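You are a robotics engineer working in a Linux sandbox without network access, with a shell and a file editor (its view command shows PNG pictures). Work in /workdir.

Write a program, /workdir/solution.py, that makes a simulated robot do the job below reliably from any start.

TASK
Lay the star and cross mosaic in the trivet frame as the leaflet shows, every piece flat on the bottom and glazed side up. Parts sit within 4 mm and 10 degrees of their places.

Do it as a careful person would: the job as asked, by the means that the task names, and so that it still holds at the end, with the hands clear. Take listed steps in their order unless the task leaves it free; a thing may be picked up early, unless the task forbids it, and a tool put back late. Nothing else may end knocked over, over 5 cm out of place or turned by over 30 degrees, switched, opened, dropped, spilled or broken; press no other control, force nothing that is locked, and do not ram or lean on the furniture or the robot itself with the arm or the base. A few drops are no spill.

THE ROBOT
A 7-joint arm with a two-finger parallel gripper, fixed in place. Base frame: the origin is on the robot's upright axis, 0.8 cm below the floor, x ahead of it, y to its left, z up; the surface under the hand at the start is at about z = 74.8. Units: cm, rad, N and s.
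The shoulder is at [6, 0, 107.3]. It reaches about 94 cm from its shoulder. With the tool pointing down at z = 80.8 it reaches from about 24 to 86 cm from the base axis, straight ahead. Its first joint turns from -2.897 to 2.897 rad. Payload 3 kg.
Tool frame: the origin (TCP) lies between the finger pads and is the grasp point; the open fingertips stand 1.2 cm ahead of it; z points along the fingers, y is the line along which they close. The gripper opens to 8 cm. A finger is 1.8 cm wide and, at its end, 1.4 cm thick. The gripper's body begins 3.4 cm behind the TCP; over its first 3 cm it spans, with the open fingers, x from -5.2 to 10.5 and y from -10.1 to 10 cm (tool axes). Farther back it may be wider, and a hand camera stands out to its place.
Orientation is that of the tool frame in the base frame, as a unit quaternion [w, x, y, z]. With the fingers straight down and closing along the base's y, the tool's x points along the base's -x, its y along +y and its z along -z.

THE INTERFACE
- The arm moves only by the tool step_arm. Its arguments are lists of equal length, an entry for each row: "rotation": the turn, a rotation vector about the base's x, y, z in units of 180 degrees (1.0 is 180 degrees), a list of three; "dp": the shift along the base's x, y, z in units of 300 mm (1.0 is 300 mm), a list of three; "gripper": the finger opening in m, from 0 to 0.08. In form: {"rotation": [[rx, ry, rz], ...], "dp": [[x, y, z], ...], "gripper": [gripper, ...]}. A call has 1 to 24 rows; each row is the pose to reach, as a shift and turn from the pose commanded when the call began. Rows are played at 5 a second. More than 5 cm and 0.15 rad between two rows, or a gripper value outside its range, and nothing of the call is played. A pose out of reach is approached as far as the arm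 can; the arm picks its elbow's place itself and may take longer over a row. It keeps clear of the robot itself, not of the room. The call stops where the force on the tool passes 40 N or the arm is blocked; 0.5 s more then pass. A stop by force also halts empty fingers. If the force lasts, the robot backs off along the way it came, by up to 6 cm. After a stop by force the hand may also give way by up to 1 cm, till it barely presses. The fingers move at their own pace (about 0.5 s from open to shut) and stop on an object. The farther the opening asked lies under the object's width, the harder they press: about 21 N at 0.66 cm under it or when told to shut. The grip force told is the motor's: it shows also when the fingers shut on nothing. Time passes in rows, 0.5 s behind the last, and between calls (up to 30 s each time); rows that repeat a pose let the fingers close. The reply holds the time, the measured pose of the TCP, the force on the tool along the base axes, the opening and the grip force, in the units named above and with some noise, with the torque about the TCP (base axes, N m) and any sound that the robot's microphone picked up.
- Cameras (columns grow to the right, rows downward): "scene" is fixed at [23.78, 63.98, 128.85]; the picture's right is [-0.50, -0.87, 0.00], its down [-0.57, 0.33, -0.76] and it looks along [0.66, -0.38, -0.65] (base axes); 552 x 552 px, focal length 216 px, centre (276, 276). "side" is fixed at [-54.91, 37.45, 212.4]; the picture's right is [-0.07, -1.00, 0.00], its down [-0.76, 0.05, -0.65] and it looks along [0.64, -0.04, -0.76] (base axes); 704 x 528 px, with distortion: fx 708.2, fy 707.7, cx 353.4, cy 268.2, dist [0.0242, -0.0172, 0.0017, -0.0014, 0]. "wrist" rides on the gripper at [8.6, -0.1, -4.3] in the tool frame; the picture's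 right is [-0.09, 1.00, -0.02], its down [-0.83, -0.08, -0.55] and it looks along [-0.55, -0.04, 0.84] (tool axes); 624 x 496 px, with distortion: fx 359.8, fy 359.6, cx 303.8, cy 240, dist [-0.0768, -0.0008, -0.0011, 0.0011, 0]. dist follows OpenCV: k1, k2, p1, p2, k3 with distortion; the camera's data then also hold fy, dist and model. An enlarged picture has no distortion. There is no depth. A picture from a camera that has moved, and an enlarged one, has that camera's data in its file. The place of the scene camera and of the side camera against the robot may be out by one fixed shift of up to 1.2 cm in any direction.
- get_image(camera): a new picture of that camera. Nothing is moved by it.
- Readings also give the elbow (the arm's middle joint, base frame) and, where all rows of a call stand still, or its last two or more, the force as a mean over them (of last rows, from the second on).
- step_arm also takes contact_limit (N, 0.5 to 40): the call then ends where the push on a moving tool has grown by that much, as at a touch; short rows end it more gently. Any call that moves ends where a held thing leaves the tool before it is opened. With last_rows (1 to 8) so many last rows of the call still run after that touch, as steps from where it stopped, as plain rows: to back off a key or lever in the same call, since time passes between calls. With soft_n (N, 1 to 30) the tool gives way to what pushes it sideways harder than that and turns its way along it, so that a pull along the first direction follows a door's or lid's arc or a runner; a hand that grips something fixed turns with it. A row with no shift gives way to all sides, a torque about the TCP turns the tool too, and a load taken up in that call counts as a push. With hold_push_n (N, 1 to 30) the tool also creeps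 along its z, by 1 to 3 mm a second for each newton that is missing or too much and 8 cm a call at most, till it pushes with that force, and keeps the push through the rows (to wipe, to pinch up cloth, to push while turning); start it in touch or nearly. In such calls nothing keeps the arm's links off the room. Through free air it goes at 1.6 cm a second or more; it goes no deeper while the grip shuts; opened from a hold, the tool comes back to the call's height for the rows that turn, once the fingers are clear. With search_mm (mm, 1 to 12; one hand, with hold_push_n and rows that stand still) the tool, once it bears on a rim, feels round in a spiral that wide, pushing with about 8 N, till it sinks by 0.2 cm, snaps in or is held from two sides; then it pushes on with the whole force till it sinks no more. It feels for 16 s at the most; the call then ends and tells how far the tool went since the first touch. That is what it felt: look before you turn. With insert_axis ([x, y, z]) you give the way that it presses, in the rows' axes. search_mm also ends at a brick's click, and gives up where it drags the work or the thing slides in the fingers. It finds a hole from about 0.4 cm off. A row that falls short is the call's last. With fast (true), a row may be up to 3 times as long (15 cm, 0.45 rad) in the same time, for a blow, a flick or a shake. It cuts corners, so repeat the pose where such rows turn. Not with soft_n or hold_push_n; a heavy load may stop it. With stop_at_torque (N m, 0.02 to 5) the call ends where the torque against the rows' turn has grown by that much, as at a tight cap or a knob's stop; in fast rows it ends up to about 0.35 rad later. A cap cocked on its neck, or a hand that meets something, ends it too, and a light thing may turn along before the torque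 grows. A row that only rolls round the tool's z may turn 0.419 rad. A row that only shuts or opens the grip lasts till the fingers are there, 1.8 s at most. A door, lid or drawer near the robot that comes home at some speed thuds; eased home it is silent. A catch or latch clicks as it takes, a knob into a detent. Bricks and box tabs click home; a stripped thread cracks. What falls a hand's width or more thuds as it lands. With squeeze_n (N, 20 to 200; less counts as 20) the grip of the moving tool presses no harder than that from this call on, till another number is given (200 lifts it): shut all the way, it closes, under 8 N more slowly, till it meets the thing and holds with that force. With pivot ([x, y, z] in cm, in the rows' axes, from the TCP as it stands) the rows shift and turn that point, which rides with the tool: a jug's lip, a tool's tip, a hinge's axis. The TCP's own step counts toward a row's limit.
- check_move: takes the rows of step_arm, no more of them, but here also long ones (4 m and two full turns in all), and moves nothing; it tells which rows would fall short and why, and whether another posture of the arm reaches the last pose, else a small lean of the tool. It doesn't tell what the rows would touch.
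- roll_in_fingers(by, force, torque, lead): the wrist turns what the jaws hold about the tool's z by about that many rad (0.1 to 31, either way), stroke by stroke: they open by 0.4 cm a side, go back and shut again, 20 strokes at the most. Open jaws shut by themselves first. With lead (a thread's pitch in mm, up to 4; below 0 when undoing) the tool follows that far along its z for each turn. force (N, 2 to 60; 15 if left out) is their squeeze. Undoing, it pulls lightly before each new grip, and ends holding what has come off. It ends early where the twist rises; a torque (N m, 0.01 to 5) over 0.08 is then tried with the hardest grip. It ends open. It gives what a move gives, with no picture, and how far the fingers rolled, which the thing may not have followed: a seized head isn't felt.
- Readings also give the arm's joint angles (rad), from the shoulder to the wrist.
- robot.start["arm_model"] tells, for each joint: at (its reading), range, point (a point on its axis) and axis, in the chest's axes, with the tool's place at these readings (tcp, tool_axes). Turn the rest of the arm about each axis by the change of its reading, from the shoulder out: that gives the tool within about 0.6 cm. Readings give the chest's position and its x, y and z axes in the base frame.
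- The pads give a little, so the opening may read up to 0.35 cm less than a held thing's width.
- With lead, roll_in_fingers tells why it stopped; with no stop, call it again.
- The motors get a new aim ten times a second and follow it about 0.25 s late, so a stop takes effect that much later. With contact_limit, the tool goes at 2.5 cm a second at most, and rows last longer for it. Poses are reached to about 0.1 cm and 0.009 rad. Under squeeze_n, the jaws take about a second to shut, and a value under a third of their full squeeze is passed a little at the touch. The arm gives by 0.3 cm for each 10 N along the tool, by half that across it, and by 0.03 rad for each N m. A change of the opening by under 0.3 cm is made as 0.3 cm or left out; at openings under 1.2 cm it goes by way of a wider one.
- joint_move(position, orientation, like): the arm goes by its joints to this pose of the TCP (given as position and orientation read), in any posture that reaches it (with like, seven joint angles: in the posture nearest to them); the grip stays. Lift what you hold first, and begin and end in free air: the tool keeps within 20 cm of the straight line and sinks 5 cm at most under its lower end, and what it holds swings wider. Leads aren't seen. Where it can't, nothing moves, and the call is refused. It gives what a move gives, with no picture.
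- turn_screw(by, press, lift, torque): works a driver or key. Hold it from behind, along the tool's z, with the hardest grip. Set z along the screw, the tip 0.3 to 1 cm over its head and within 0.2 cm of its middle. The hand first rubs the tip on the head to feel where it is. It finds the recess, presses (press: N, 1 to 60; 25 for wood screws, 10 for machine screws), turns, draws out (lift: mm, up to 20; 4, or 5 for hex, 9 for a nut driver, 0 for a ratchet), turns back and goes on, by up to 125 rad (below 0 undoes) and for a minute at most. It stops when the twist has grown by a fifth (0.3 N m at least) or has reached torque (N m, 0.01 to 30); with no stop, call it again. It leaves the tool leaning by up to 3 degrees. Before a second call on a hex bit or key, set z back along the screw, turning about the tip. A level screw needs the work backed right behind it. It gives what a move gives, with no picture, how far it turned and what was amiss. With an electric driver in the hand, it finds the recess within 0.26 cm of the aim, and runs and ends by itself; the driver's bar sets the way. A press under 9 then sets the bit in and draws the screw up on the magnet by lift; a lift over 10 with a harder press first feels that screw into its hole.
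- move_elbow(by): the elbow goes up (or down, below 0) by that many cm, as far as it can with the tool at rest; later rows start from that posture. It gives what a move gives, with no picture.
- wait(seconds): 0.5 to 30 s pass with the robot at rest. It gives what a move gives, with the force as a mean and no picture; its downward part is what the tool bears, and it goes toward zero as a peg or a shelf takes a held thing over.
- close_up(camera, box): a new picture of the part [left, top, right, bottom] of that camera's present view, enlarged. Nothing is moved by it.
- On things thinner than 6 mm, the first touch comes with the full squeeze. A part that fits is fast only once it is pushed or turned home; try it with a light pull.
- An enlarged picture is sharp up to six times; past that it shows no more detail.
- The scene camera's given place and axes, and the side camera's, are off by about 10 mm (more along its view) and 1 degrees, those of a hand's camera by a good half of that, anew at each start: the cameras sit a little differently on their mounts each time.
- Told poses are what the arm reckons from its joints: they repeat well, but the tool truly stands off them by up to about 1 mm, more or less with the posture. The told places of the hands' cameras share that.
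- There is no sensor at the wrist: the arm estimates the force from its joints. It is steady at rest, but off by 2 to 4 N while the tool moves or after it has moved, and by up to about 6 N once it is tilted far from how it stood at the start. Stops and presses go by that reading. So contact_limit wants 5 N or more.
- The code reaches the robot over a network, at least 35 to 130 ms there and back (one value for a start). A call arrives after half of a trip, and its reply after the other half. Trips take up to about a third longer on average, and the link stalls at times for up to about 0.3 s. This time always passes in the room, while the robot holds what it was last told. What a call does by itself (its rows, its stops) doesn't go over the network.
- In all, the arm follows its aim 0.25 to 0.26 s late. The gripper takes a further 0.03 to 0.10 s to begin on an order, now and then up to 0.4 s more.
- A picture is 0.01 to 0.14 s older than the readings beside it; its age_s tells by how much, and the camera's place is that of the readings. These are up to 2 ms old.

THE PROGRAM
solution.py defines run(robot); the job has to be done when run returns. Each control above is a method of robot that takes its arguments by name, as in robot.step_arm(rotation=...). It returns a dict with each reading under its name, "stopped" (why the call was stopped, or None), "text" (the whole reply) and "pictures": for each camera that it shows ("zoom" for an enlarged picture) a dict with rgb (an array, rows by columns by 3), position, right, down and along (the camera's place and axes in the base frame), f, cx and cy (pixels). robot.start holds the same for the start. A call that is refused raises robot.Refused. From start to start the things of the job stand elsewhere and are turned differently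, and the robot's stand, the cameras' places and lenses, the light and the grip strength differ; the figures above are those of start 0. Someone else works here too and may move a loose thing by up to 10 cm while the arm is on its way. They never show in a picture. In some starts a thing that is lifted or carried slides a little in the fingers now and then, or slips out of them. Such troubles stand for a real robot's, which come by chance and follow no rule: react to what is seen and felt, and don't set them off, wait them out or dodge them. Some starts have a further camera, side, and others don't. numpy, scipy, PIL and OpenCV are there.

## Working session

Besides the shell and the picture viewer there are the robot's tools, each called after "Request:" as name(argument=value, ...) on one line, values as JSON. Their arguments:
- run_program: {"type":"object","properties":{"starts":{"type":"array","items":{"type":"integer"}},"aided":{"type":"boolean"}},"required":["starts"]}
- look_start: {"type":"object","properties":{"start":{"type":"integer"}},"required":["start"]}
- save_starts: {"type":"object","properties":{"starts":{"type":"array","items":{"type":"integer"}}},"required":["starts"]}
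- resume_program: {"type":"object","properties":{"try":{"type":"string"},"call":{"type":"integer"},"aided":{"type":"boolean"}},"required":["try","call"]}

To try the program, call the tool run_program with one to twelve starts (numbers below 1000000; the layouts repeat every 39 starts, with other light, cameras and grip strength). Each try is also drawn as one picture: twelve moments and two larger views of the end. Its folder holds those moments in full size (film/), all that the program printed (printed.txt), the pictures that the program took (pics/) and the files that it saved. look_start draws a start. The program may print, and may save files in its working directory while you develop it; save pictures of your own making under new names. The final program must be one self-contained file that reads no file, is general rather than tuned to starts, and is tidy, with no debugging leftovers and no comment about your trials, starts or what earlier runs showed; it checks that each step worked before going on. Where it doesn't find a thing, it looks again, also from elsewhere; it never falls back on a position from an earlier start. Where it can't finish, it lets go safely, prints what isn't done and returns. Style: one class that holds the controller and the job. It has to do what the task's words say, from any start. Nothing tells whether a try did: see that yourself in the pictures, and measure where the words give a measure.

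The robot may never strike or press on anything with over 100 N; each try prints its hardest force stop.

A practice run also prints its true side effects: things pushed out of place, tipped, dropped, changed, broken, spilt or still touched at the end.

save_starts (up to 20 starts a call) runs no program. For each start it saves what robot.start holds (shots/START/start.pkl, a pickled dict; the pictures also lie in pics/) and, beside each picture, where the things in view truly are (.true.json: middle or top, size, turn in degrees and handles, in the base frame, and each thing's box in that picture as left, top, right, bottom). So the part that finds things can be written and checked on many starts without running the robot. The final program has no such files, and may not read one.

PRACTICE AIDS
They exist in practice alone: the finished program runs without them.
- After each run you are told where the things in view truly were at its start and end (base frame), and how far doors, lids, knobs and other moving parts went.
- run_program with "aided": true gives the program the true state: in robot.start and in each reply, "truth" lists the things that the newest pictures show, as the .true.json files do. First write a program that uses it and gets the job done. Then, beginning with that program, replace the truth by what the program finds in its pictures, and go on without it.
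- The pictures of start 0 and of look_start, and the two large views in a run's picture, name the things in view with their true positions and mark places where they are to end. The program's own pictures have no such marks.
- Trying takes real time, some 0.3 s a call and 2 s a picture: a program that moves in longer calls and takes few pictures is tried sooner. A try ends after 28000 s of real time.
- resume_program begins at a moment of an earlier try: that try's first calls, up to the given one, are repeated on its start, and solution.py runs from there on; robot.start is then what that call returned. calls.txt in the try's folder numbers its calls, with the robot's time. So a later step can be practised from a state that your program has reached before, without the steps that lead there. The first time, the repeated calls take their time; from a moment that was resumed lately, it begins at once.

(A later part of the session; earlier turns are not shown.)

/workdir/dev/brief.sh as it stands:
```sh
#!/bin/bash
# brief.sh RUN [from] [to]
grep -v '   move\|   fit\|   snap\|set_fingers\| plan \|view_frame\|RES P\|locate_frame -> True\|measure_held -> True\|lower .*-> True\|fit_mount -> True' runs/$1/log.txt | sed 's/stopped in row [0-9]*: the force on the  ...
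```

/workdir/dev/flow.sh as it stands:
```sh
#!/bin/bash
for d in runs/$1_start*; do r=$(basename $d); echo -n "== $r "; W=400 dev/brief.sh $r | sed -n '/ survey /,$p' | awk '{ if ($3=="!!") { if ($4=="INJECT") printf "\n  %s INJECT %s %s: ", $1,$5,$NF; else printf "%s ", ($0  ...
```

Request:
run_program(starts=[76,72,78,79,80,81], aided=true)

```text
start 76: the program ran to its end; ended at 626 s after 522 calls; force stops 1, the hardest at 40 N; side effects: none; picture: runs/034_start76/film.png
truly, at the start (base frame, cm): trivet frame middle [52.1, 24.3, 74.5], turned -38.0 degrees; corner piece middle [13.8, 44.9, 74.3], turned 162.0 degrees; edge piece middle [47.8, 45.0, 74.3], turned 69.0 degrees; star piece middle [83.8, 12.2, 74.3], turned -170.0 degrees; corner piece middle [55.3, 0.0, 74.3], turned 179.0 degrees; edge piece middle [32.5, 36.4, 74.3], turned 100.0 degrees; star piece middle [22.5, 42.4, 74.3], turned -98.0 degrees; corner piece middle [29.2, 20.3, 74.3], turned -34.0 degrees; edge piece middle [57.8, 42.0, 74.3], turned 131.0 degrees; star piece middle [41.7, 50.7, 74.3], turned 6.0 degrees; corner piece middle [77.4, 0.9, 74.3], turned -102.0 degrees; edge piece middle [67.0, 8.9, 74.3], turned 31.0 degrees; star piece middle [43.7, 8.4, 74.3], turned 153.0 degrees; cross piece middle [76.0, 20.8, 74.3], turned -129.0 degrees; leaflet middle [76.7, 45.7, 86.6], turned -42.0 degrees
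truly, at the end (base frame, cm): trivet frame middle [59.2, 19.5, 74.5], turned -35.0 degrees; corner piece middle [68.7, 23.8, 75.2], turned 145.0 degrees; edge piece middle [57.2, 25.6, 75.2], turned -125.0 degrees; star piece middle [56.5, 21.7, 75.2], turned -170.0 degrees; corner piece middle [54.0, 21.3, 75.2], turned -35.0 degrees; edge piece middle [58.4, 18.3, 75.2], turned -35.0 degrees; star piece middle [60.5, 27.3, 75.2], turned -125.0 degrees; corner piece middle [62.7, 15.3, 75.2], turned 55.0 degrees; edge piece middle [64.4, 26.8, 75.2], turned 146.0 degrees; star piece middle [66.1, 23.4, 75.2], turned 55.0 degrees; corner piece middle [60.3, 29.9, 75.2], turned -123.0 degrees; edge piece middle [65.7, 19.6, 75.2], turned 55.0 degrees; star piece middle [62.2, 17.8, 75.2], turned 145.0 degrees; cross piece middle [61.4, 22.6, 75.2], turned 146.0 degrees; leaflet middle [76.7, 45.7, 86.6], turned -42.0 degrees
All pieces lie flat, at most 1.9 mm off their places.
worst mm/dz/deg [2.2 0.1 2. ]
cpu 34 pics 137 stops 3 MB 213

start 72: the program ran to its end; ended at 622 s after 512 calls; force stops 0; side effects: none; picture: runs/034_start72/film.png
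truly, at the start (base frame, cm): trivet frame middle [61.2, 18.3, 75.5], turned -32.0 degrees; corner piece middle [54.2, 53.0, 75.3], turned -13.0 degrees; edge piece middle [79.7, -3.0, 75.3], turned -159.0 degrees; star piece middle [46.3, 10.4, 75.3], turned -48.0 degrees; corner piece middle [77.0, -16.1, 75.3], turned -43.0 degrees; edge piece middle [33.9, 31.4, 75.3], turned 174.0 degrees; star piece middle [67.4, -6.9, 75.3], turned -169.0 degrees; corner piece middle [46.4, 21.6, 75.3], turned 14.0 degrees; edge piece middle [45.4, 41.3, 75.3], turned -114.0 degrees; star piece middle [59.6, 39.3, 75.3], turned 166.0 degrees; corner piece middle [84.0, 15.4, 75.3], turned -67.0 degrees; edge piece middle [68.4, 5.4, 75.3], turned -157.0 degrees; star piece middle [75.8, 29.1, 75.3], turned -56.0 degrees; cross piece middle [35.8, 19.6, 75.3], turned 162.0 degrees
truly, at the end (base frame, cm): trivet frame middle [61.2, 18.3, 75.5], turned -32.0 degrees; corner piece middle [64.6, 14.5, 76.1], turned 57.0 degrees; edge piece middle [67.2, 18.8, 76.1], turned 58.0 degrees; star piece middle [67.6, 22.3, 76.1], turned 57.0 degrees; corner piece middle [61.6, 28.1, 76.1], turned -122.0 degrees; edge piece middle [65.8, 25.5, 76.1], turned 148.0 degrees; star piece middle [64.1, 16.8, 76.1], turned -77.0 degrees; corner piece middle [56.3, 19.9, 76.1], turned -32.0 degrees; edge piece middle [60.5, 17.2, 76.1], turned -32.0 degrees; star piece middle [58.7, 20.3, 76.1], turned 148.0 degrees; corner piece middle [70.0, 22.8, 76.1], turned 148.0 degrees; edge piece middle [58.9, 23.9, 76.1], turned -123.0 degrees; star piece middle [62.1, 25.9, 76.1], turned -77.0 degrees; cross piece middle [63.2, 21.3, 76.1], turned 148.0 degrees; leaflet middle [84.8, 43.8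, 88.5], turned -38.0 degrees
All pieces lie flat, at most 1.3 mm off their places.
worst mm/dz/deg [1.6 0.3 1. ]
cpu 33 pics 135 stops 3 MB 213

start 78: the program ran to its end; ended at 556 s after 476 calls; force stops 0; side effects: none; picture: runs/034_start78/film.png
truly, at the start (base frame, cm): trivet frame middle [57.5, 26.3, 75.6], turned -29.0 degrees; corner piece middle [35.5, 34.4, 75.4], turned -23.0 degrees; edge piece middle [46.5, 63.6, 75.4], turned 100.0 degrees; star piece middle [27.9, 42.4, 75.4], turned 152.0 degrees; corner piece middle [71.1, 42.0, 75.4], turned 16.0 degrees; edge piece middle [67.1, 11.6, 75.4], turned -110.0 degrees; star piece middle [40.8, 31.5, 75.4], turned -47.0 degrees; corner piece middle [65.6, 1.9, 75.4], turned -161.0 degrees; edge piece middle [73.1, 7.6, 75.4], turned -27.0 degrees; star piece middle [56.5, 45.8, 75.4], turned -3.0 degrees; corner piece middle [75.2, -7.2, 75.4], turned -164.0 degrees; edge piece middle [46.8, 18.9, 75.4], turned -106.0 degrees; star piece middle [43.2, 48.3, 75.4], turned 154.0 degrees; cross piece middle [73.4, 18.3, 75.4], turned -155.0 degrees; number five tile middle [7.1, 52.3, 79.8], turned -49.0 degrees; sprig tile middle [2.2, 58.1, 79.8], turned -49.0 degrees
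truly, at the end (base frame, cm): trivet frame middle [57.5, 26.3, 75.6], turned -29.0 degrees; corner piece middle [52.8, 27.4, 76.2], turned -30.0 degrees; edge piece middle [56.9, 25.1, 76.2], turned -30.0 degrees; star piece middle [54.9, 28.1, 76.2], turned 150.0 degrees; corner piece middle [65.6, 31.0, 76.2], turned 150.0 degrees; edge piece middle [55.1, 31.5, 76.2], turned -120.0 degrees; star piece middle [57.9, 33.4, 76.2], turned -29.0 degrees; corner piece middle [57.4, 35.7, 76.2], turned -120.0 degrees; edge piece middle [61.5, 33.3, 76.2], turned 150.0 degrees; star piece middle [63.4, 30.5, 76.2], turned -29.0 degrees; corner piece middle [60.9, 22.8, 76.2], turned 60.0 degrees; edge piece middle [63.4, 26.9, 76.2], turned 60.0 degrees; star piece middle [60.4, 24.9, 76.2], turned 151.0 degrees; cross piece middle [59.2, 29.2, 76.2], turned 151.0 degrees; leaflet middle [81.1, 52.5, 88.4], turned -41.0 degrees
All pieces lie flat, at most 1.3 mm off their places.
worst mm/dz/deg [1.7 0.7 1. ]
cpu 28 pics 127 stops 2 MB 213

start 79: the program ran to its end; ended at 685 s after 558 calls; force stops 0; side effects: none; picture: runs/034_start79/film.png
truly, at the start (base frame, cm): trivet frame middle [71.5, 33.3, 75.7], turned -24.0 degrees; corner piece middle [49.3, 64.9, 75.5], turned 103.0 degrees; edge piece middle [56.1, 39.7, 75.5], turned 96.0 degrees; star piece middle [89.0, 11.8, 75.5], turned -71.0 degrees; corner piece middle [77.1, -0.1, 75.5], turned 11.0 degrees; edge piece middle [67.2, 55.2, 75.5], turned 162.0 degrees; star piece middle [34.9, 36.2, 75.5], turned -144.0 degrees; corner piece middle [34.3, 47.0, 75.5], turned 30.0 degrees; edge piece middle [78.2, 8.6, 75.5], turned 56.0 degrees; star piece middle [52.9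, 57.2, 75.5], turned 120.0 degrees; corner piece middle [57.2, 19.9, 75.5], turned 78.0 degrees; edge piece middle [84.2, 18.5, 75.5], turned 86.0 degrees; star piece middle [49.1, 36.4, 75.5], turned -129.0 degrees; cross piece middle [51.7, 25.2, 75.5], turned -158.0 degrees
truly, at the end (base frame, cm): trivet frame middle [71.5, 33.3, 75.7], turned -24.0 degrees; corner piece middle [79.6, 39.3, 76.3], turned 158.0 degrees; edge piece middle [70.9, 32.1, 76.3], turned -24.0 degrees; star piece middle [77.4, 38.4, 76.3], turned -114.0 degrees; corner piece middle [75.6, 30.0, 76.3], turned 66.0 degrees; edge piece middle [75.1, 41.4, 76.3], turned 156.0 degrees; star piece middle [71.2, 41.2, 76.3], turned -69.0 degrees; corner piece middle [70.4, 43.4, 76.3], turned -114.0 degrees; edge piece middle [68.3, 38.7, 76.3], turned -114.0 degrees; star piece middle [68.5, 35.0, 76.3], turned -159.0 degrees; corner piece middle [66.3, 34.1, 76.3], turned -24.0 degrees; edge piece middle [77.6, 34.6, 76.3], turned 66.0 degrees; star piece middle [74.7, 32.2, 76.3], turned -69.0 degrees; cross piece middle [73.0, 36.8, 76.3], turned 156.0 degrees; leaflet middle [91.3, 57.0, 87.4], turned -40.0 degrees
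All pieces lie flat, at most 2.2 mm off their places.
worst mm/dz/deg [2.2 0.2 2. ]
cpu 33 pics 136 stops 5 MB 213

start 80: the program ran to its end; ended at 592 s after 554 calls; force stops 0; side effects: none; picture: runs/034_start80/film.png
truly, at the start (base frame, cm): trivet frame middle [38.7, 51.0, 74.0], turned -37.0 degrees; corner piece middle [9.1, 73.0, 73.9], turned -45.0 degrees; edge piece middle [68.6, 37.8, 73.9], turned 146.0 degrees; star piece middle [14.8, 54.0, 73.9], turned -112.0 degrees; corner piece middle [53.4, 60.3, 73.9], turned -4.0 degrees; edge piece middle [25.4, 76.1, 73.9], turned -179.0 degrees; star piece middle [49.0, 34.3, 73.9], turned 39.0 degrees; corner piece middle [46.4, 66.4, 73.9], turned 134.0 degrees; edge piece middle [46.0, 26.0, 73.9], turned -169.0 degrees; star piece middle [24.2, 58.9, 73.9], turned -85.0 degrees; corner piece middle [31.5, 37.2, 73.9], turned 124.0 degrees; edge piece middle [3.5, 60.5, 73.9], turned -140.0 degrees; star piece middle [57.5, 54.7, 73.9], turned -69.0 degrees; cross piece middle [60.5, 27.2, 73.9], turned 125.0 degrees
truly, at the end (base frame, cm): trivet frame middle [38.7, 51.0, 74.0], turned -37.0 degrees; corner piece middle [34.4, 52.8, 74.6], turned -38.0 degrees; edge piece middle [43.4, 57.2, 74.6], turned 143.0 degrees; star piece middle [44.9, 54.2, 74.6], turned 143.0 degrees; corner piece middle [39.7, 60.0, 74.6], turned -128.0 degrees; edge piece middle [38.0, 50.0, 74.6], turned -37.0 degrees; star piece middle [41.3, 49.3, 74.6], turned -82.0 degrees; corner piece middle [47.0, 54.4, 74.6], turned 143.0 degrees; edge piece middle [37.2, 56.3, 74.6], turned -127.0 degrees; star piece middle [36.5, 53.1, 74.6], turned -37.0 degrees; corner piece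 middle [41.5, 47.2, 74.6], turned 53.0 degrees; edge piece middle [44.1, 50.9, 74.6], turned 53.0 degrees; star piece middle [40.1, 57.8, 74.6], turned -37.0 degrees; cross piece middle [40.7, 53.6, 74.6], turned 53.0 degrees; leaflet middle [64.4, 69.6, 87.6], turned -45.0 degrees
All pieces lie flat, at most 1.3 mm off their places.
worst mm/dz/deg [1.9 0.1 1. ]
cpu 37 pics 183 stops 2 MB 216

start 81: the program ran to its end; ended at 652 s after 525 calls; force stops 0; side effects: none; picture: runs/034_start81/film.png
truly, at the start (base frame, cm): trivet frame middle [70.3, 17.3, 74.4], turned -54.0 degrees; corner piece middle [57.9, 35.2, 74.2], turned 92.0 degrees; edge piece middle [43.1, 48.0, 74.2], turned 98.0 degrees; star piece middle [62.3, 46.1, 74.2], turned 43.0 degrees; corner piece middle [83.5, 25.5, 74.2], turned -114.0 degrees; edge piece middle [67.4, 36.6, 74.2], turned 176.0 degrees; star piece middle [51.6, 11.2, 74.2], turned 105.0 degrees; corner piece middle [31.6, 35.1, 74.2], turned -18.0 degrees; edge piece middle [51.9, 41.3, 74.2], turned 29.0 degrees; star piece middle [75.7, -8.9, 74.2], turned -172.0 degrees; corner piece middle [62.1, 0.3, 74.2], turned 134.0 degrees; edge piece middle [92.4, 13.1, 74.2], turned -81.0 degrees; star piece middle [46.1, 27.8, 74.2], turned -7.0 degrees; cross piece middle [94.2, 3.7, 74.2], turned -108.0 degrees
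truly, at the end (base frame, cm): trivet frame middle [70.3, 17.3, 74.4], turned -54.0 degrees; corner piece middle [66.2, 20.6, 75.0], turned -54.0 degrees; edge piece middle [69.2, 16.5, 75.0], turned -54.0 degrees; star piece middle [68.6, 20.1, 75.0], turned 36.0 degrees; corner piece middle [74.3, 26.5, 75.0], turned -144.0 degrees; edge piece middle [70.3, 23.4, 75.0], turned -144.0 degrees; star piece middle [72.5, 14.8, 75.0], turned 126.0 degrees; corner piece middle [80.3, 18.3, 75.0], turned 126.0 degrees; edge piece middle [76.2, 15.4, 75.0], turned 36.0 degrees; star piece middle [77.8, 18.7, 75.0], turned -144.0 degrees; corner piece middle [72.1, 12.5, 75.0], turned 36.0 degrees; edge piece middle [77.3, 22.4, 75.0], turned 126.0 degrees; star piece middle [73.9, 23.9, 75.0], turned -9.0 degrees; cross piece middle [73.2, 19.4, 75.0], turned -54.0 degrees; leaflet middle [93.0, 41.5, 87.6], turned -49.0 degrees
All pieces lie flat, at most 1.2 mm off their places.
worst mm/dz/deg [1.6 0.5 0. ]
cpu 32 pics 133 stops 1 MB 212
```

```bash
cd /workdir && dev/flow.sh 034; grep -n -i "stop" runs/034_start76/calls.txt | head -20; grep -n '!!' runs/034_start76/log.txt | cut -c1-400
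```

```text
== 034_start72 survey13 . slide . stop slide . slide . slide . take-F look_for take stop lay . . . . . . slide . review 
== 034_start76 survey13 . slide . . slide roomier_place stop slide locate_frame look_for . slide . . . . . . . . . review 
== 034_start78 survey13 . . slide . . slide take stop lay . . . . . . . . review 
== 034_start79 survey13 . . slide . take put_down locate_frame look_for . stop slide . . . take stop lay . take SLIPOUT lay-F look_for . take SLIPOUT lay-F look_for . . . review 
== 034_start80 survey13 . . . SHOVE RL . . . . . take SLIPOUT lay-F RL . slide . . . . review 
== 034_start81 survey13 take-F locate_frame look_for . slide . . . slide . . . SHOVE look_for . . . . . SHOVE look_for . review 
31:  35.3 c22 !! STOP S(54.46 27.33 76.37 y69.4 l0.0 r0.0) at S(54.43 27.33 76.55 y69.5 l-0.2 r-0.3) stopped in row 11: the force on the tool changed by as much as was asked; the commanded pose now lies on the row's line, as far along as the tool got [1.40, 0.50, 2.30] []
70:  78.6 c49 !! STOP S(61.40 22.59 74.80 y62.2 l0.0 r0.0) at S(61.35 22.62 75.69 y62.3 l-0.1 r-0.1) stopped in row 17: the force on the tool changed by as much as was asked; the commanded pose now lies on the row's line, as far along as the tool got [1.90, 1.00, 1.30] []
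244: 255.2 c189 !! STOP S(14.81 46.09 76.14 y138.5 l10.0 r0.0) at S(14.86 46.06 76.28 y138.8 l10.1 r-0.0) stopped in row 6: the force on the tool passed its limit at 40 N (the readings are from after the stop); the commanded pose is now the measured one [1.10, -0.30, 2.60] []
```

```bash
cd /workdir && cat dev/parts/a_geometry.py dev/parts/b_vision.py
```

```text
"""Lay the star and cross mosaic in the trivet frame as the leaflet shows.

Lengths are in cm and angles in rad. A pose is a 4 x 4 matrix in the base frame; that of a
thing also carries its size. A stance is a pose of the tool as [x, y, z, yaw, lean, roll].
"""
import contextlib
import copy
import functools
import itertools
from types import SimpleNamespace

import cv2
import numpy as np
from scipy import fft, ndimage
from scipy.optimize import least_squares, minimize
from scipy.spatial import cKDTree
from scipy.spatial.transform import Rotation

DEG = np.pi / 180

# ---------------------------------------------------------------------------- the kit
# Nominal measures. The kit's true size is one common factor, which is measured.
PITCH = 6.4
THICK = 1.2
FEET, FLOOR, RIM = 0.22, 0.8, 1.6
GLAZE_BEVEL = (0.05, 0.11)      # inset and height
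FOOT_BEVEL = (0.1, 0.38)
WOOD_BEVEL = (0.04, 0.04)
TIP, NOTCH, NECK, ARM, JOINT = 3.059, 2.341, 2.222, 0.837, 0.1


def turned(points, angle):
    """Plane points turned about the origin."""
    c, s = np.cos(angle), np.sin(angle)
    return np.asarray(points, float) @ np.array([[c, s], [-s, c]])


OUTLINE = {
    'star': np.array([turned([NOTCH if k % 2 else TIP, 0], k * 22.5 * DEG) for k in range(16)]),
    'cross': np.vstack([turned([(TIP, 0), (NECK, ARM), (ARM, ARM), (ARM, NECK)], k * 90 * DEG)
                        for k in range(4)]),
    'edge': np.array([(JOINT - TIP, JOINT), (TIP - JOINT, JOINT), (NECK, ARM), (ARM, ARM),
                      (ARM, NECK), (0, TIP), (-ARM, NECK), (-ARM, ARM), (-NECK, ARM)]),
    'corner': np.array([(JOINT, JOINT), (TIP - JOINT, JOINT), (NECK, ARM), (ARM, ARM),
                        (ARM, NECK), (JOINT, TIP - JOINT)]),
    'frame': np.array([(-7.7, -7.7), (-1.7, -7.7), (-1.7, -14.7), (1.7, -14.7), (1.7, -7.7),
                       (7.7, -7.7), (7.7, 7.7), (-7.7, 7.7)]),
}
WELL = 6.5 * np.array([(-1, -1), (-1, 1), (1, 1), (1, -1)])
SYMMETRY = {'star': 8, 'cross': 4, 'edge': 1, 'corner': 1, 'frame': 1}
COUNT = {'star': 4, 'cross': 1, 'edge': 4, 'corner': 4}
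MIDDLE = {'star': (0, 0), 'cross': (0, 0), 'edge': (0, 1.1), 'corner': (1.0, 1.0)}


# ---------------------------------------------------------------------------- geometry
def wrapped(angle, period=2 * np.pi):
    return (angle + period / 2) % period - period / 2


def level_pose(x, y, z, yaw, size=1.0):
    pose = np.diag([size, size, size, 1.0])
    pose[:2, :2] = size * turned(np.eye(2), yaw).T
    pose[:3, 3] = x, y, z
    return pose


def offset_pose(offset):
    """The pose for a shift and a rotation vector, six numbers in all."""
    pose = np.eye(4)
    pose[:3, :3] = Rotation.from_rotvec(offset[3:6]).as_matrix()
    pose[:3, 3] = offset[:3]
    return pose


def yaw_of(pose):
    return np.arctan2(pose[1, 0], pose[0, 0])


def carried(pose, points):
    """Points given in a pose's own axes, seen from outside."""
    return np.asarray(points, float) @ pose[:3, :3].T + pose[:3, 3]


def at_height(points, z):
    points = np.asarray(points, float)
    return np.concatenate([points, np.broadcast_to(z, points.shape[:-1])[..., None]], axis=-1)


def along_outline(polygon, step, trim=0.0):
    """Points along a polygon, short of its corners by trim, and the normals to their right."""
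    points, normals = [], []
    for a, b in zip(polygon, np.roll(polygon, -1, axis=0)):
        length = np.linalg.norm(b - a)
        way = (b - a) / length
        count = max(1, round((length - 2 * trim) / step))
        points.append(a + np.outer(trim + (np.arange(count) + 0.5) * (length - 2 * trim) / count, way))
        normals.append(np.tile([way[1], -way[0]], (count, 1)))
    return np.vstack(points), np.vstack(normals)


def depth_in(polygon, points):
    """How far each point lies inside a polygon; below zero outside."""
    contour = np.asarray(polygon, np.float32)[:, :2].copy()
    return np.array([cv2.pointPolygonTest(contour, (float(p[0]), float(p[1])), True) for p in points])


def ring_of(kind, pose, z=0.0):
    """The corners of a thing's outline, at a height over its underside."""
    return carried(pose, at_height(OUTLINE[kind], z))


def middle_of(kind, pose):
    return carried(pose, [*MIDDLE[kind], THICK])


def apart(kind, pose, other):
    """How far the farthest corner of a thing moves between two poses."""
    return np.linalg.norm(ring_of(kind, pose, THICK) - ring_of(kind, other, THICK), axis=1).max()


def overlap(thing, other, depth=0.3):
    """Whether a thing, as (kind, pose), lies over or under another by more than some depth."""
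    points, normals = along_outline(OUTLINE[thing[0]], 0.8)
    core = carried(np.linalg.inv(other[1]) @ thing[1], at_height(points - depth * normals, 0))
    return depth_in(OUTLINE[other[0]], core).max() > 0


def plane_grid(centre, half, cell):
    ticks = np.arange(-half, half, cell)
    return np.dstack(np.meshgrid(ticks + centre[0], ticks + centre[1]))


@functools.cache
def top_of(kind):
    """Points all over a thing's upper side, in its own axes."""
    cells = plane_grid((0, 0), 15, 0.75).reshape(-1, 2)
    points = np.vstack([along_outline(OUTLINE[kind], 0.3)[0], cells[depth_in(OUTLINE[kind], cells) > 0.2]])
    if kind != 'frame':
        return at_height(points, THICK)
    return np.vstack([at_height(points, np.where(depth_in(WELL, points) > 0, FLOOR, RIM)),
                      at_height(along_outline(WELL, 0.3)[0], RIM)])


# ---------------------------------------------------------------------------- pictures
def camera_pose(picture):
    pose = np.eye(4)
    axes = np.column_stack([picture['right'], picture['down'], picture['along']])
    pose[:3, :3] = Rotation.from_matrix(axes).as_matrix()
    pose[:3, 3] = picture['position']
    return pose


def make_view(picture, correction):
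    """A picture with its camera. Its colours are logarithms: brightness, warmth, greenness."""
    r, g, b = np.moveaxis(np.log(picture['rgb'].astype(np.float32) + 12), 2, 0)
    dist = picture.get('dist')
    told = camera_pose(picture)
    return SimpleNamespace(
        colours=np.dstack([(r + g + b) / 3, r - b, 1.5 * (g - (r + b) / 2)]),
        hidden=np.zeros(r.shape, np.uint8), told=told, pose=told @ correction,
        focal=np.array([picture['f'], picture.get('fy', picture['f'])]),
        centre=np.array([picture['cx'], picture['cy']]) - 0.5,
        dist=np.zeros(5) if dist is None else np.asarray(dist, float))


def to_pixels(view, seen):
    """Pixels of points given in the camera's axes."""
    depth = np.maximum(seen[..., 2], 0.05)
    x, y = seen[..., 0] / depth, seen[..., 1] / depth
    k1, k2, p1, p2, k3 = view.dist
    r2 = np.minimum(x * x + y * y, 2.5)
    gain = 1 + r2 * (k1 + r2 * (k2 + r2 * k3)) + np.clip(2 * (p1 * y + p2 * x), -0.05, 0.05)
    return np.stack([x * gain + p2 * r2, y * gain + p1 * r2], axis=-1) * view.focal + view.centre


def project(view, points):
    return to_pixels(view, carried(np.linalg.inv(view.pose), points))


def sample(image, pixels):
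    grid = np.clip(pixels, -9, 9999).astype(np.float32).reshape(len(pixels), -1, 2)
    values = cv2.remap(image, grid, None, cv2.INTER_LINEAR, borderMode=cv2.BORDER_REPLICATE)
    return values.reshape(pixels.shape[:-1] + image.shape[2:])


def in_sight(hidden, pixels):
    rows, columns = hidden.shape
    inside = np.all((pixels > 3) & (pixels < [columns - 4, rows - 4]), axis=-1)
    return inside & (sample(hidden, pixels) == 0)


def paint_solid(mask, view, bottom, top, margin):
    """Mark in mask what a prism between two polygons covers."""
    low, high = (np.clip(project(view, ring), -5000, 5000).round().astype(np.int32)
                 for ring in (bottom, top))
    walls = np.stack([low, high, np.roll(high, 1, axis=0), np.roll(low, 1, axis=0)], axis=1)
    for face in [high, *walls]:
        cv2.fillPoly(mask, [face], 255)
        cv2.polylines(mask, [face], True, 255, 2 * margin + 1)


def from_above(view, grid, z):
    """The colours of a level grid of points, and which of them the view shows."""
    pixels = project(view, at_height(grid, z))
    return sample(cv2.GaussianBlur(view.colours, (0, 0), 0.6), pixels), in_sight(view.hidden, pixels)


def match_outline(view, kind, centre, half, shapes, cell, least):
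    """Poses round a point at which the kind's top would have the edges in a view, best first.

    Each shape is a pose that sizes and tilts the thing.
    """
    half = fft.next_fast_len(int(2 * half / cell)) * cell / 2 - 1e-6
    grid = plane_grid(centre, half, cell)
    colours, shown = from_above(view, grid, centre[2])
    down, across = np.gradient(cv2.GaussianBlur(colours, (0, 0), 0.8), axis=(0, 1))
    field = ((across + 1j * down) ** 2).sum(axis=2)
    spectrum = fft.fft2((shown * field / (np.abs(field) + 0.035 ** 2)).astype(np.complex64))
    points, normals = along_outline(OUTLINE[kind], cell)
    if kind == 'frame':
        points, normals = map(np.vstack, zip((points, normals), along_outline(WELL, 2 * cell)))
    middle = points.mean(axis=0)
    period = 2 * np.pi / SYMMETRY[kind]
    turns = int(np.ceil(period * np.linalg.norm(points - middle, axis=1).mean() / (1.6 * cell)))
    trials = [shape @ level_pose(0, 0, 0, turn * period / turns) for shape in shapes for turn in range(turns)]
    best = np.zeros(shown.shape, np.float32)
    winner = np.zeros(shown.shape, int)
    for index, trial in enumerate(trials):
        columns, rows = np.round((middle - points) @ trial[:2, :2].T / cell).astype(int).T
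        facing = normals @ np.linalg.inv(trial[:2, :2]) @ [1, -1j]
        stencil = np.zeros(shown.shape, np.complex64)
        np.add.at(stencil, (rows, columns), (facing / np.abs(facing)) ** 2 / len(points))
        score = fft.ifft2(spectrum * fft.fft2(stencil)).real
        winner[score > best] = index
        np.maximum(best, score, out=best)
    peaks = np.argwhere((best == ndimage.maximum_filter(best, 5)) & (best > least))
    from_top = level_pose(*-middle, -(RIM if kind == 'frame' else THICK), 0)
    return [level_pose(*grid[peak], centre[2], 0) @ trials[winner[peak]] @ from_top
            for peak in sorted(map(tuple, peaks), key=lambda peak: -best[peak])]


def sized(sizes):
    return [level_pose(0, 0, 0, 0, size) for size in sizes]


def sight_of(view, kind, covers=(), walls=True, up='glaze'):
    """A thing of some kind in a view, partly covered by the pieces given as (kind, pose)."""
    hidden = view.hidden.copy()
    for cover, pose in covers:
        paint_solid(hidden, view, ring_of(cover, pose), ring_of(cover, pose, THICK), 3)
    return SimpleNamespace(view=view, kind=kind, hidden=hidden, walls=walls, up=up)


def visible_edges(kind, eye, walls, up):
    """The edges of a thing that show from eye, in its own axes; without walls, its top's alone.

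    Gives points, the directions of the edges there, and a point of the face behind each.
    """
    if kind == 'frame':
        points, normals = along_outline(OUTLINE[kind], 0.4, 0.3)
        foot, top, (top_inset, top_drop), (foot_inset, foot_rise) = FEET, RIM, WOOD_BEVEL, WOOD_BEVEL
    else:
        points, normals = along_outline(OUTLINE[kind], 0.14, 0.15)
        foot, top, (top_inset, top_drop), (foot_inset, foot_rise) = 0, THICK, GLAZE_BEVEL, FOOT_BEVEL
    slant = ((eye[:2] - points) * normals).sum(axis=1) / max(eye[2] - top, 0.5)
    upper = np.where((-slant * top_drop > top_inset)[:, None],
                     at_height(points - top_inset * normals, top), at_height(points, top - top_drop))
    if up == 'foot':
        upper = np.where((np.abs(slant) > 0.25)[:, None], at_height(points - foot_inset * normals, top),
                         at_height(points - foot_inset / 2 * normals, top - foot_rise / 2))
        foot_inset, foot_rise = GLAZE_BEVEL
    lower = np.where((slant * foot_rise > foot_inset)[:, None],
                     at_height(points - foot_inset * normals, foot), at_height(points, foot + foot_rise))
    open_wall = (slant > 0.25) & walls
    for share in (0.5, 1.0):
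        ray = points + (eye[:2] - points) * share * top / max(eye[2], top)
        open_wall &= depth_in(OUTLINE[kind], ray) < 0
    ways = at_height(turned(normals, np.pi / 2), 0)
    face = at_height(points - 0.25 * normals, top)
    if kind == 'frame':
        inner, inward = along_outline(WELL, 0.4, 0.3)
        clear = open_wall | (slant < 0.01)
        wall = at_height(points, 0.4 * top)
        parts = [(upper[clear], ways[clear], face[clear]),
                 (at_height(inner, top - top_drop), at_height(turned(inward, np.pi / 2), 0),
                  at_height(inner - 0.25 * inward, top))]
    else:
        wall = at_height(points, 0.55 * top)
        parts = [(upper, ways, np.where((slant > 0.25)[:, None], at_height(points, top - 0.4), face))]
    parts.append((lower[open_wall], ways[open_wall], wall[open_wall]))
    return [np.vstack(column) for column in zip(*parts)]


def find_edges(sight, to_camera, reach):
    """Search the picture, within reach of a thing's visible edges, for where they truly run."""
    view, hidden = sight.view, sight.hidden
    points, ways, faces = visible_edges(sight.kind, np.linalg.inv(to_camera)[:3, 3], sight.walls, sight.up)
    pixels, ahead, behind = (to_pixels(view, carried(to_camera, p))
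                             for p in (points, points + 0.01 * ways, faces))
    ways = (ahead - pixels) / np.linalg.norm(ahead - pixels, axis=1, keepdims=True)
    normals = turned(ways, np.pi / 2)
    normals[((behind - pixels) * normals).sum(axis=1) > 0] *= -1
    per_cm = view.focal[0] / np.maximum(carried(to_camera, points)[:, 2], 4)
    step = np.maximum(0.5, 0.012 * per_cm)
    span = np.maximum(reach * per_cm, 1.5) / step
    ticks = np.arange(-int(span.max()) - 6, int(span.max()) + 7)
    spots = pixels[:, None, None] + step[:, None, None, None] * (
        ticks[:, None, None] * normals[:, None, None] + np.arange(-4, 5, 2)[:, None] * ways[:, None, None])
    profiles = sample(view.colours, spots).mean(axis=2)
    slope = np.linalg.norm(ndimage.gaussian_filter1d(profiles, 1.2, axis=1, order=1), axis=2)
    before, after = np.roll(slope, 1, axis=1), np.roll(slope, -1, axis=1)
    unlike = np.linalg.norm(np.roll(profiles, 5, axis=1) - sample(view.colours, behind)[:, None], axis=2)
    merit = (slope / (slope + 0.5) / (1 + (unlike / 0.7) ** 2)
             * np.clip(1.15 - 0.5 * (ticks / span[:, None]) ** 2, 0, 1)
             * ((slope > before) & (slope >= after) & (np.abs(ticks) <= span[:, None])))
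    peak = np.arange(len(points)), merit.argmax(axis=1)
    fine = 0.5 * (after - before)[peak] / np.maximum((2 * slope - before - after)[peak], 1e-6)
    shown = in_sight(hidden, pixels) & in_sight(hidden, behind)
    targets = pixels + ((ticks[peak[1]] + np.clip(fine, -1, 1)) * step)[:, None] * normals
    weights = np.clip((slope[peak] - 0.008) / 0.02, 0, 1) * (merit[peak] > 0)
    return SimpleNamespace(points=points, normals=normals, targets=targets, per_cm=per_cm, shown=shown,
                           weights=weights * shown * in_sight(hidden, targets))


def fit_edges(sights, to_cameras, spread, reaches):
    """Fit some numbers, of about the given spread round zero, to the edges in pictures.

    to_cameras(numbers) gives the thing's pose in the camera of each sight. Gives the numbers,
    and for each sight the share of its edges that could be seen and of those that agree.
    """
    spread = np.asarray(spread, float)
    numbers = np.zeros(len(spread))

    def misses(values):
        return [((to_pixels(s.view, carried(pose, e.points)) - e.targets) * e.normals).sum(axis=1) / e.per_cm
                for s, pose, e in zip(sights, to_cameras(values * spread), edges)]

    for reach in reaches:
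        edges = [find_edges(sight, pose, reach) for sight, pose in zip(sights, to_cameras(numbers * spread))]
        weights = np.concatenate([e.weights for e in edges])
        miss = np.concatenate(misses(numbers))
        slopes = np.column_stack([(np.concatenate(misses(numbers + d)) - miss) / 1e-3
                                  for d in 1e-3 * np.eye(len(spread))])
        change = np.zeros(len(spread))
        for slack in reach * np.array([1, 0.6, 0.4, 0.3, 0.25, 0.2, 0.2]):
            trust = weights / (1 + ((miss + slopes @ change) / slack) ** 2) ** 2 / 0.08 ** 2
            change = -np.linalg.solve((slopes.T * trust) @ slopes + np.eye(len(spread)),
                                      (slopes.T * trust) @ miss + numbers)
        numbers = numbers + change
    seen = [e.shown.mean() for e in edges]
    agree = [e.weights @ np.maximum(1 - (m / np.maximum(0.08, 1.4 / e.per_cm)) ** 2, 0) / max(e.shown.sum(), 1)
             for e, m in zip(edges, misses(numbers))]
    return numbers * spread, np.array(seen), np.array(agree)
```

```bash
cd /workdir && cat dev/parts/c_things.py dev/parts/d_hand.py
```

```text
# ---------------------------------------------------------------------------- things in pictures
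SLIDING = (0.5, 0.5, 0, 0, 0, 0.1)
TUMBLING = (0.5, 0.5, 0.5, 0.2, 0.2, 0.15)


def fit_pose(sights, pose, spread, reaches):
    """Fit a thing's pose, free by spread along and about its own axes. Gives pose, seen and agree."""
    to_cameras = [np.linalg.inv(sight.view.pose) @ pose for sight in sights]
    offset, seen, agree = fit_edges(sights, lambda d: [p @ offset_pose(d) for p in to_cameras], spread, reaches)
    return pose @ offset_pose(offset), seen.mean(), agree.mean()


def glaze_of(view, kind, pose):
    """A piece's colour, how uneven that is, and how it differs from what lies round it."""
    points, normals = along_outline(OUTLINE[kind], 0.2, 0.3)
    inside, outside = (sample(view.colours, project(view, carried(pose, at_height(points + side * normals, THICK))))
                       for side in (-0.33, 0.33))
    colour = np.median(inside, axis=0)
    return (colour, np.percentile(np.linalg.norm(inside - colour, axis=1), 70),
            np.percentile(np.linalg.norm(outside - colour, axis=1), 20))


def name_by_glaze(kind, tint):
    """What a piece of this kind is, given its colour less the table's; None if it can't be one."""
    brightness, warmth, green = tint
    if kind == 'star':
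        return 'yellow star' if warmth > 0.08 else 'blue star'
    fits = {'cross': warmth < -0.05 and green > 0.05,
            'edge': brightness > 0 and abs(warmth) < 0.3 and abs(green) < 0.18,
            'corner': green > 0.08 + 0.6 * abs(warmth + 0.08) - 0.02}[kind]
    return kind if fits else None


def loose_piece(name, pose, up='glaze', vivid=0.0):
    """A piece with its glaze, foot or wall up; vivid tells how sure its name is."""
    return SimpleNamespace(kind=name.split()[-1], name=name, pose=pose, up=up, vivid=vivid, grip=None)


def piece_at(view, kind, pose, ground):
    """The piece that a view shows at a pose, if its colour fits."""
    tint = glaze_of(view, kind, pose)[0] - ground
    name = name_by_glaze(kind, tint)
    return name and loose_piece(name, pose, vivid=abs(tint[1] - 0.08))


def find_pieces(view, kind, centre, half, size, table_colour):
    """The pieces of a kind that lie flat on the table, within half of a point on it."""
    pieces = []
    for pose in match_outline(view, kind, centre + [0, 0, THICK * size], half, sized([size]), 0.16, 0.45)[:150]:
        ground = table_colour(view, pose[:2, 3])
        if piece_at(view, kind, pose, ground):
            pose, seen, agree = fit_pose([sight_of(view, kind)], pose, SLIDING, (0.3, 0.2, 0.15))
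            _, uneven, contrast = glaze_of(view, kind, pose)
            if seen > 0.85 and agree > (0.7 if contrast > 2 * uneven + 0.08 else 0.88):
                pieces.append(piece_at(view, kind, pose, ground))
    return [piece for piece in pieces if piece]


def find_tumbled(views, kind, centre, half, size, ground):
    """The pieces of a kind round a point, at any height and tilt, best first. The first view is a steep one."""
    shapes = sized([size])
    shapes += [offset_pose([0, 0, 0, *turned([35 * DEG, 0], axis * DEG), 0]) @ shapes[0] for axis in (0, 45, 90, 135)]
    sights = [sight_of(view, kind, walls=False) for view in views]
    matches = [pose for pose in match_outline(views[0], kind, centre, half, shapes, 0.14, 0.4)[:200]
               if piece_at(views[0], kind, pose, ground)]
    mirror = np.diag([1, 1, -1, 1])
    found = []
    for match in matches[:12]:
        top = middle_of(kind, match)
        other_way = level_pose(0, 0, 2 * top[2], 0) @ mirror @ match @ level_pose(0, 0, 2 * THICK, 0) @ mirror
        ray = (views[0].pose[:3, 3] - top) / (views[0].pose[2, 3] - top[2])
        fits = [fit_pose(sights, level_pose(*(rise * ray), 0) @ pose, TUMBLING, (0.45, 0.35, 0.25, 0.15))
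                for rise in (-1, 0, 1) for pose in (match, other_way)[:1 + (apart(kind, match, other_way) > 0.1)]]
        pose, seen, agree = fit_pose(sights, max(fits, key=lambda fit: fit[2])[0], TUMBLING, (0.4, 0.25, 0.15, 0.1))
        if seen > 0.6 and agree > 0.72:
            found.append((agree, piece_at(views[0], kind, pose, ground)))
    return [piece for _, piece in sorted(found, key=lambda fit: -fit[0]) if piece]


def find_clay(views, grounds, grid, z, allowed):
    """The points of the largest patch, of a small piece's size, that is warmer than the ground in all views."""
    warmth = np.array([shown * (colours - ground)[..., 1]
                       for view, ground in zip(views, grounds) for colours, shown in [from_above(view, grid, z)]])
    clay = allowed & (warmth.min(axis=0) > 0.1) & (warmth.max(axis=0) > 0.3)
    labels, count = ndimage.label(ndimage.binary_opening(clay, np.ones((3, 3))))
    patches = [grid[labels == label + 1] for label in range(count)]
    cell = np.linalg.norm(grid[0, 1] - grid[0, 0])
    return max((patch for patch in patches if 1.2 < len(patch) * cell ** 2 < 12), key=len, default=None)


# The leaflet's sheet in its own measure: 90 wide, 64 high, from the top left.
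SHEET = np.array([90, 64])
SHEET_LEAN = 30 * DEG
SHEET_STARS = {(-1, 1): (74.4, 43.6), (1, 1): (80.9, 43.6), (-1, -1): (74.4, 50.1), (1, -1): (80.9, 50.1)}
SHEET_STAR_STEPS = [(85.1, 9.2), (20.2, 37.4)]


def sheet_sketch():
    """How dark and how colourful the leaflet is, whatever the colours of its stars."""
    sketch = np.zeros((640, 900, 2), np.float32)
    trivet = np.array([(70, 140), (215, 163), (183, 290), (125, 280), (113, 333), (80, 327), (92, 275), (38, 265)])
    for shift, tone in [((0, 0), (0.9, 0.7)), ((218, 0), (0.3, 0.3)), ((432, 0), (0.3, 0.3)),
                        ((648, 0), (0.5, 0.5)), ((0, 284), (0.5, 0.5)), ((432, 252), (1.0, 0.8))]:
        cv2.fillPoly(sketch, [trivet + shift], tone)
    for left, top, right, bottom, tone in [(30, 14, 755, 54, (0.5, 0)), (236, 415, 450, 627, (0.5, 0.6)),
                                           (700, 392, 853, 545, (1.0, 0.8)), (762, 545, 795, 614, (0.9, 0.7)),
                                           (674, 352, 875, 376, (0.4, 0))]:
        cv2.rectangle(sketch, (left, top), (right, bottom), tone, -1)
    for step in range(6):
        left, top = 22 + 216 * (step % 4), 68 + 282 * (step // 4)
        cv2.rectangle(sketch, (left, top), (left + 26, top + 48), (0.9, 0), -1)
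        cv2.circle(sketch, (left + 181, top + 24), 22, (0.2, 0.1) if step == 2 else (0.8, 0.8), -1)
    return cv2.resize(sketch, tuple(SHEET), interpolation=cv2.INTER_AREA)


def on_sheet(stand, z, spots):
    """Base points of spots on the leaflet. Its stand is the middle of its foot, yaw and width."""
    x, y, yaw, width = stand
    across, up = np.moveaxis((np.asarray(spots) - SHEET * [0.5, 1]) * [1, -1] * width / SHEET[0], -1, 0)
    return carried(level_pose(x, y, z, yaw), np.stack([across, up * np.sin(SHEET_LEAN), up * np.cos(SHEET_LEAN)], -1))


def find_leaflet(view, z):
    """The stand at which a leaflet on the table at height z fits a view best, and how well."""
    colourful = np.linalg.norm(view.colours[..., 1:] - np.median(view.colours[..., 1:], axis=(0, 1)), axis=2)
    tones = np.dstack([-view.colours[..., 0], colourful]).astype(np.float32)
    sketch = sheet_sketch()
    spots = np.dstack(np.meshgrid(np.arange(SHEET[0]), np.arange(SHEET[1]))) + 0.5

    def matcher(every):
        picture = cv2.GaussianBlur(tones, (0, 0), every * view.focal[0] / 280)
        wanted = cv2.GaussianBlur(sketch, (0, 0), 0.4 * every)[2:-1:every, 2:-1:every]
        wanted = wanted - wanted.mean(axis=(0, 1))

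        def mismatch(stand):
            got = sample(picture, project(view, on_sheet(stand, z, spots[2:-1:every, 2:-1:every])))
            got -= got.mean(axis=(0, 1))
            return -float((got * wanted).sum() / np.sqrt(((got ** 2 + 0.003).sum()) * (wanted ** 2).sum()))
        return mismatch

    def polished(mismatch, stand):
        simplex = stand + np.vstack([np.zeros(4), np.diag([1.5, 1.5, 0.08, 2])])
        return minimize(mismatch, stand, method='Nelder-Mead',
                        options={'initial_simplex': simplex, 'xatol': 0.02, 'fatol': 1e-4})

    heading = np.arctan2(view.pose[1, 2], view.pose[0, 2])
    stands = [np.array([*(view.pose[:2, 3] + turned([ahead, aside], heading)), heading + (turn - 90) * DEG, 43])
              for ahead in range(18, 70, 4) for aside in range(-30, 31, 3) for turn in (-36, -12, 12, 36)]
    rough = matcher(4)
    best = min((polished(rough, stand) for stand in sorted(stands, key=rough)[:8]), key=lambda r: r.fun)
    best = polished(matcher(1), best.x)
    return best.x, -best.fun


def read_stars(view, stand, z):
    """The star that the leaflet shows in each quarter of the frame, and the order of their steps."""
    def name_at(spot):
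        patch = project(view, on_sheet(stand, z, plane_grid(spot, 1.3, 0.5)))
        warmth = np.median(sample(view.colours, patch)[..., 1]) - paper
        return 'yellow star' if warmth > 0.3 else 'blue star' if warmth < -0.3 else None

    title = project(view, on_sheet(stand, z, np.linspace((3, 3), (87, 3), 80)))
    paper = np.median(sample(view.colours, title)[:, 1])
    return {quarter: name_at(spot) for quarter, spot in SHEET_STARS.items()}, [name_at(s) for s in SHEET_STAR_STEPS]


def map_table(views, grid, z, frame):
    """Which cells of a grid are bare table in some view, and which lie within the table's edges."""
    ring = carried(frame, at_height(along_outline(OUTLINE['frame'] * 1.35, 0.5)[0], 0))
    round_frame = [sample(view.colours, pixels)[in_sight(view.hidden, pixels)]
                   for view in views for pixels in [project(view, ring)]]
    colour = np.median(np.vstack(round_frame), axis=0)
    bare = np.zeros(grid.shape[:2], bool)
    shown = bare.copy()
    for view in views:
        colours, seen = from_above(view, grid, z)
        tint = cv2.medianBlur(colours, 3) - colour
        seen &= np.linalg.norm(grid - view.pose[:2, 3], axis=2) < 1.4 * (view.pose[2, 3] - z)
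        rough = ndimage.morphological_gradient(tint[..., 0], 3) > 0.16
        bare |= ndimage.binary_opening(seen & ~rough & (tint[..., 0] > -0.6)
                                       & (np.linalg.norm(tint[..., 1:], axis=2) < 0.12), np.ones((3, 3)))
        shown |= seen
    labels, _ = ndimage.label(bare)
    near_frame = bare & (np.linalg.norm(grid - frame[:2, 3], axis=2) < 16)
    bare = labels == np.bincount(labels[near_frame], minlength=1).argmax()
    top = np.zeros(bare.shape, np.uint8)
    cv2.fillConvexPoly(top, cv2.convexHull(cv2.findNonZero(bare.astype(np.uint8))), 1)
    return bare, shown & (top > 0)


# ---------------------------------------------------------------------------- the hand
SHOULDER = np.array([6.0, 0.0, 107.3])
FLANGE, FINGERTIP = 20.7, 1.24     # behind and ahead of the TCP
FINGER_HALF_WIDTH = 0.9
FINGER_THICK = 1.45
# The rail, the box at its back, the camera, the wrist and the fingers, as boxes in the tool's axes.
HAND = np.array([[(-2.6, -10.4, -12.5), (2.6, 10.4, -3.4)], [(-5.3, -2.0, -9.0), (0.0, 2.0, -3.4)],
                 [(0.0, -2.8, -10.0), (11.6, 2.8, -3.2)], [(-7.5, -8.0, -30.0), (6.0, 8.0, -10.0)],
                 [(-1.0, -2.5, -3.4), (1.0, 2.5, FINGERTIP)]])
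BODY = HAND[:3]
BODY_CORNERS = np.array([corner for box in BODY for corner in itertools.product(*box.T)])


def azimuth(point):
    return np.arctan2(point[1] - SHOULDER[1], point[0] - SHOULDER[0])


def round_shoulder(radius, angle):
    return SHOULDER[:2] + turned([radius, 0], angle)


def tool_pose(stance):
    """At yaw 0 the hand's camera is on the robot's side; a lean above 0 lowers it."""
    pose = level_pose(*stance[:3], 0)
    pose[:3, :3] = Rotation.from_euler('ZXY', [stance[3], stance[5], np.pi - stance[4]]).as_matrix()
    return pose


def stance_of(pose):
    """The stance for a tool pose, its yaw counted from the middle of the wrist's range."""
    middle = azimuth(pose[:3, 3]) + 45 * DEG
    yaw = middle + wrapped(np.arctan2(-pose[0, 1], pose[1, 1]) - middle)
    return np.array([*pose[:3, 3], yaw, np.arctan2(-pose[2, 0], -pose[2, 2]), np.arcsin(pose[2, 1])])


def stance_with(spot, point, angles):
    """The stance with these angles that brings a spot of the tool to a point."""
    return np.r_[point - carried(tool_pose(np.r_[0, 0, 0, angles]), spot), angles]


def holding(pose, grip):
    """The stance at which a piece in this grip has the given pose."""
    return stance_of(pose @ np.linalg.inv(grip.held))


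def raised(stance, by):
    return stance + [0, 0, by, 0, 0, 0]


def read_pose(reading):
    pose = np.eye(4)
    pose[:3, :3] = Rotation.from_quat(np.roll(reading['orientation'], -1)).as_matrix()
    pose[:3, 3] = reading['position']
    return pose


def strain(stance):
    """A cost for coming near either end of the arm's reach or of the wrist's range; 100 beyond."""
    pointing = tool_pose(stance)[:3, 2]
    flange = stance[:3] - FLANGE * pointing - SHOULDER
    stretch = np.hypot(flange @ pointing, np.linalg.norm(np.cross(flange, pointing)) - 8.8)
    twist = abs(stance[3] - azimuth(stance) - 45 * DEG) / DEG
    beyond = not 18 < stretch < 71.2 or twist > 160 or np.linalg.norm(stance[:2]) < 26
    return 100 * beyond + max(stretch - 69.5, 0) + max(30 - stretch, 0) ** 2 / 12 + max(twist - 140, 0) / 10


def room(boxes, stance, points):
    """The least distance from points to boxes that ride on the tool; below 0 inside."""
    seen = carried(np.linalg.inv(tool_pose(stance)), points)[:, None]
    beyond = np.maximum(boxes[:, 0] - seen, seen - boxes[:, 1])
    distances = np.linalg.norm(np.maximum(beyond, 0), axis=2) + np.minimum(beyond.max(axis=2), 0)
    return distances.min(initial=99)


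def crowding(distance, wanted, least):
    """A cost for having less room than wanted; 100 more under the least."""
    return 100 * (distance < least) + 8 * max((wanted - distance) / (wanted - least), 0) ** 2


def finger_boxes(narrow, wide):
    """The space that the fingers sweep between two openings."""
    inner, outer = narrow / 2, wide / 2 + FINGER_THICK
    return np.array([[(-FINGER_HALF_WIDTH, low, -3.4), (FINGER_HALF_WIDTH, high, FINGERTIP)]
                     for low, high in ((inner, outer), (-outer, -inner))])


def grips_of(kind, size):
    """The ways to hold a piece by the upper part of its walls.

    Each gives the piece's pose in the tool, the width, a cost, and whether it can stand the piece on its side.
    """
    leg = (JOINT + ARM) / 2
    # A place, the tool's yaw, a cost, and the way in which the fingers keep off the piece's other arm.
    places = {'corner': [((ARM, leg), 0, 0, (1, 0)), ((leg, ARM), 90, 0, (0, 1)),
                         ((ARM, leg), 180, 5, (1, 0)), ((leg, ARM), 270, 5, (0, 1))],
              'edge': [((0, ARM), 90, 0, (0, 1)), ((0, ARM), 270, 3, (0, 1)),
                       ((0, (JOINT + TIP) / 2), 0, 0.5, (0, 0)), ((0, (JOINT + TIP) / 2), 180, 0.5, (0, 0))],
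              'star': [((0, 0), 22.5 + 45 * k, 0, (0, 0)) for k in range(8)],
              'cross': [((0, 0), 45 + 90 * k, 0, (0, 0)) for k in range(4)]}[kind]
    outline = along_outline(OUTLINE[kind], 0.02)[0] * size
    depth = 0.78 * size if SYMMETRY[kind] > 1 else 0.55
    grips = []
    for (place, yaw, cost, way), lean in itertools.product(places, np.array([0, 10, 20, -10, -20, -28, -35]) * DEG):
        height = max(THICK * size - depth, 0.22 + FINGER_HALF_WIDTH * abs(np.sin(lean)))
        outward = turned([1, 0], yaw * DEG) @ way
        over_arm = max(lean * outward, 0)
        off = 0.22 + FINGER_HALF_WIDTH / np.cos(over_arm) + (THICK * size - height) * np.tan(over_arm)
        spot = np.multiply(place, size) + np.multiply(way, off)
        along, across = turned(outline - spot, -yaw * DEG).T
        tool = tool_pose(stance_with([0, 0, FINGERTIP], np.r_[spot, height], [yaw * DEG, lean, 0]))
        grips.append(SimpleNamespace(held=np.linalg.inv(tool) @ level_pose(0, 0, 0, 0, size),
                                     width=np.ptp(across[np.abs(along) < FINGER_HALF_WIDTH]),
                                     cost=cost + 4 * abs(lean) + 25 * lean ** 2,
                                     turns=lean > 15 * DEG and outward < -0.5))
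    return grips


def paint_fingers(view, tool, gap, length):
    """Mark in a view what the fingers hide, down to this length ahead of the TCP."""
    for side in (-1, 1):
        tip, root = (carried(tool, [(x * half, side * (gap / 2 + y * thick), z)
                                    for x, y in ((-1, 0), (1, 0), (1, 1), (-1, 1))])
                     for half, thick, z in ((FINGER_HALF_WIDTH, FINGER_THICK, length), (1.1, 3.0, -3.6)))
        paint_solid(view.hidden, view, tip, root, round(view.focal[0] / 100))
```

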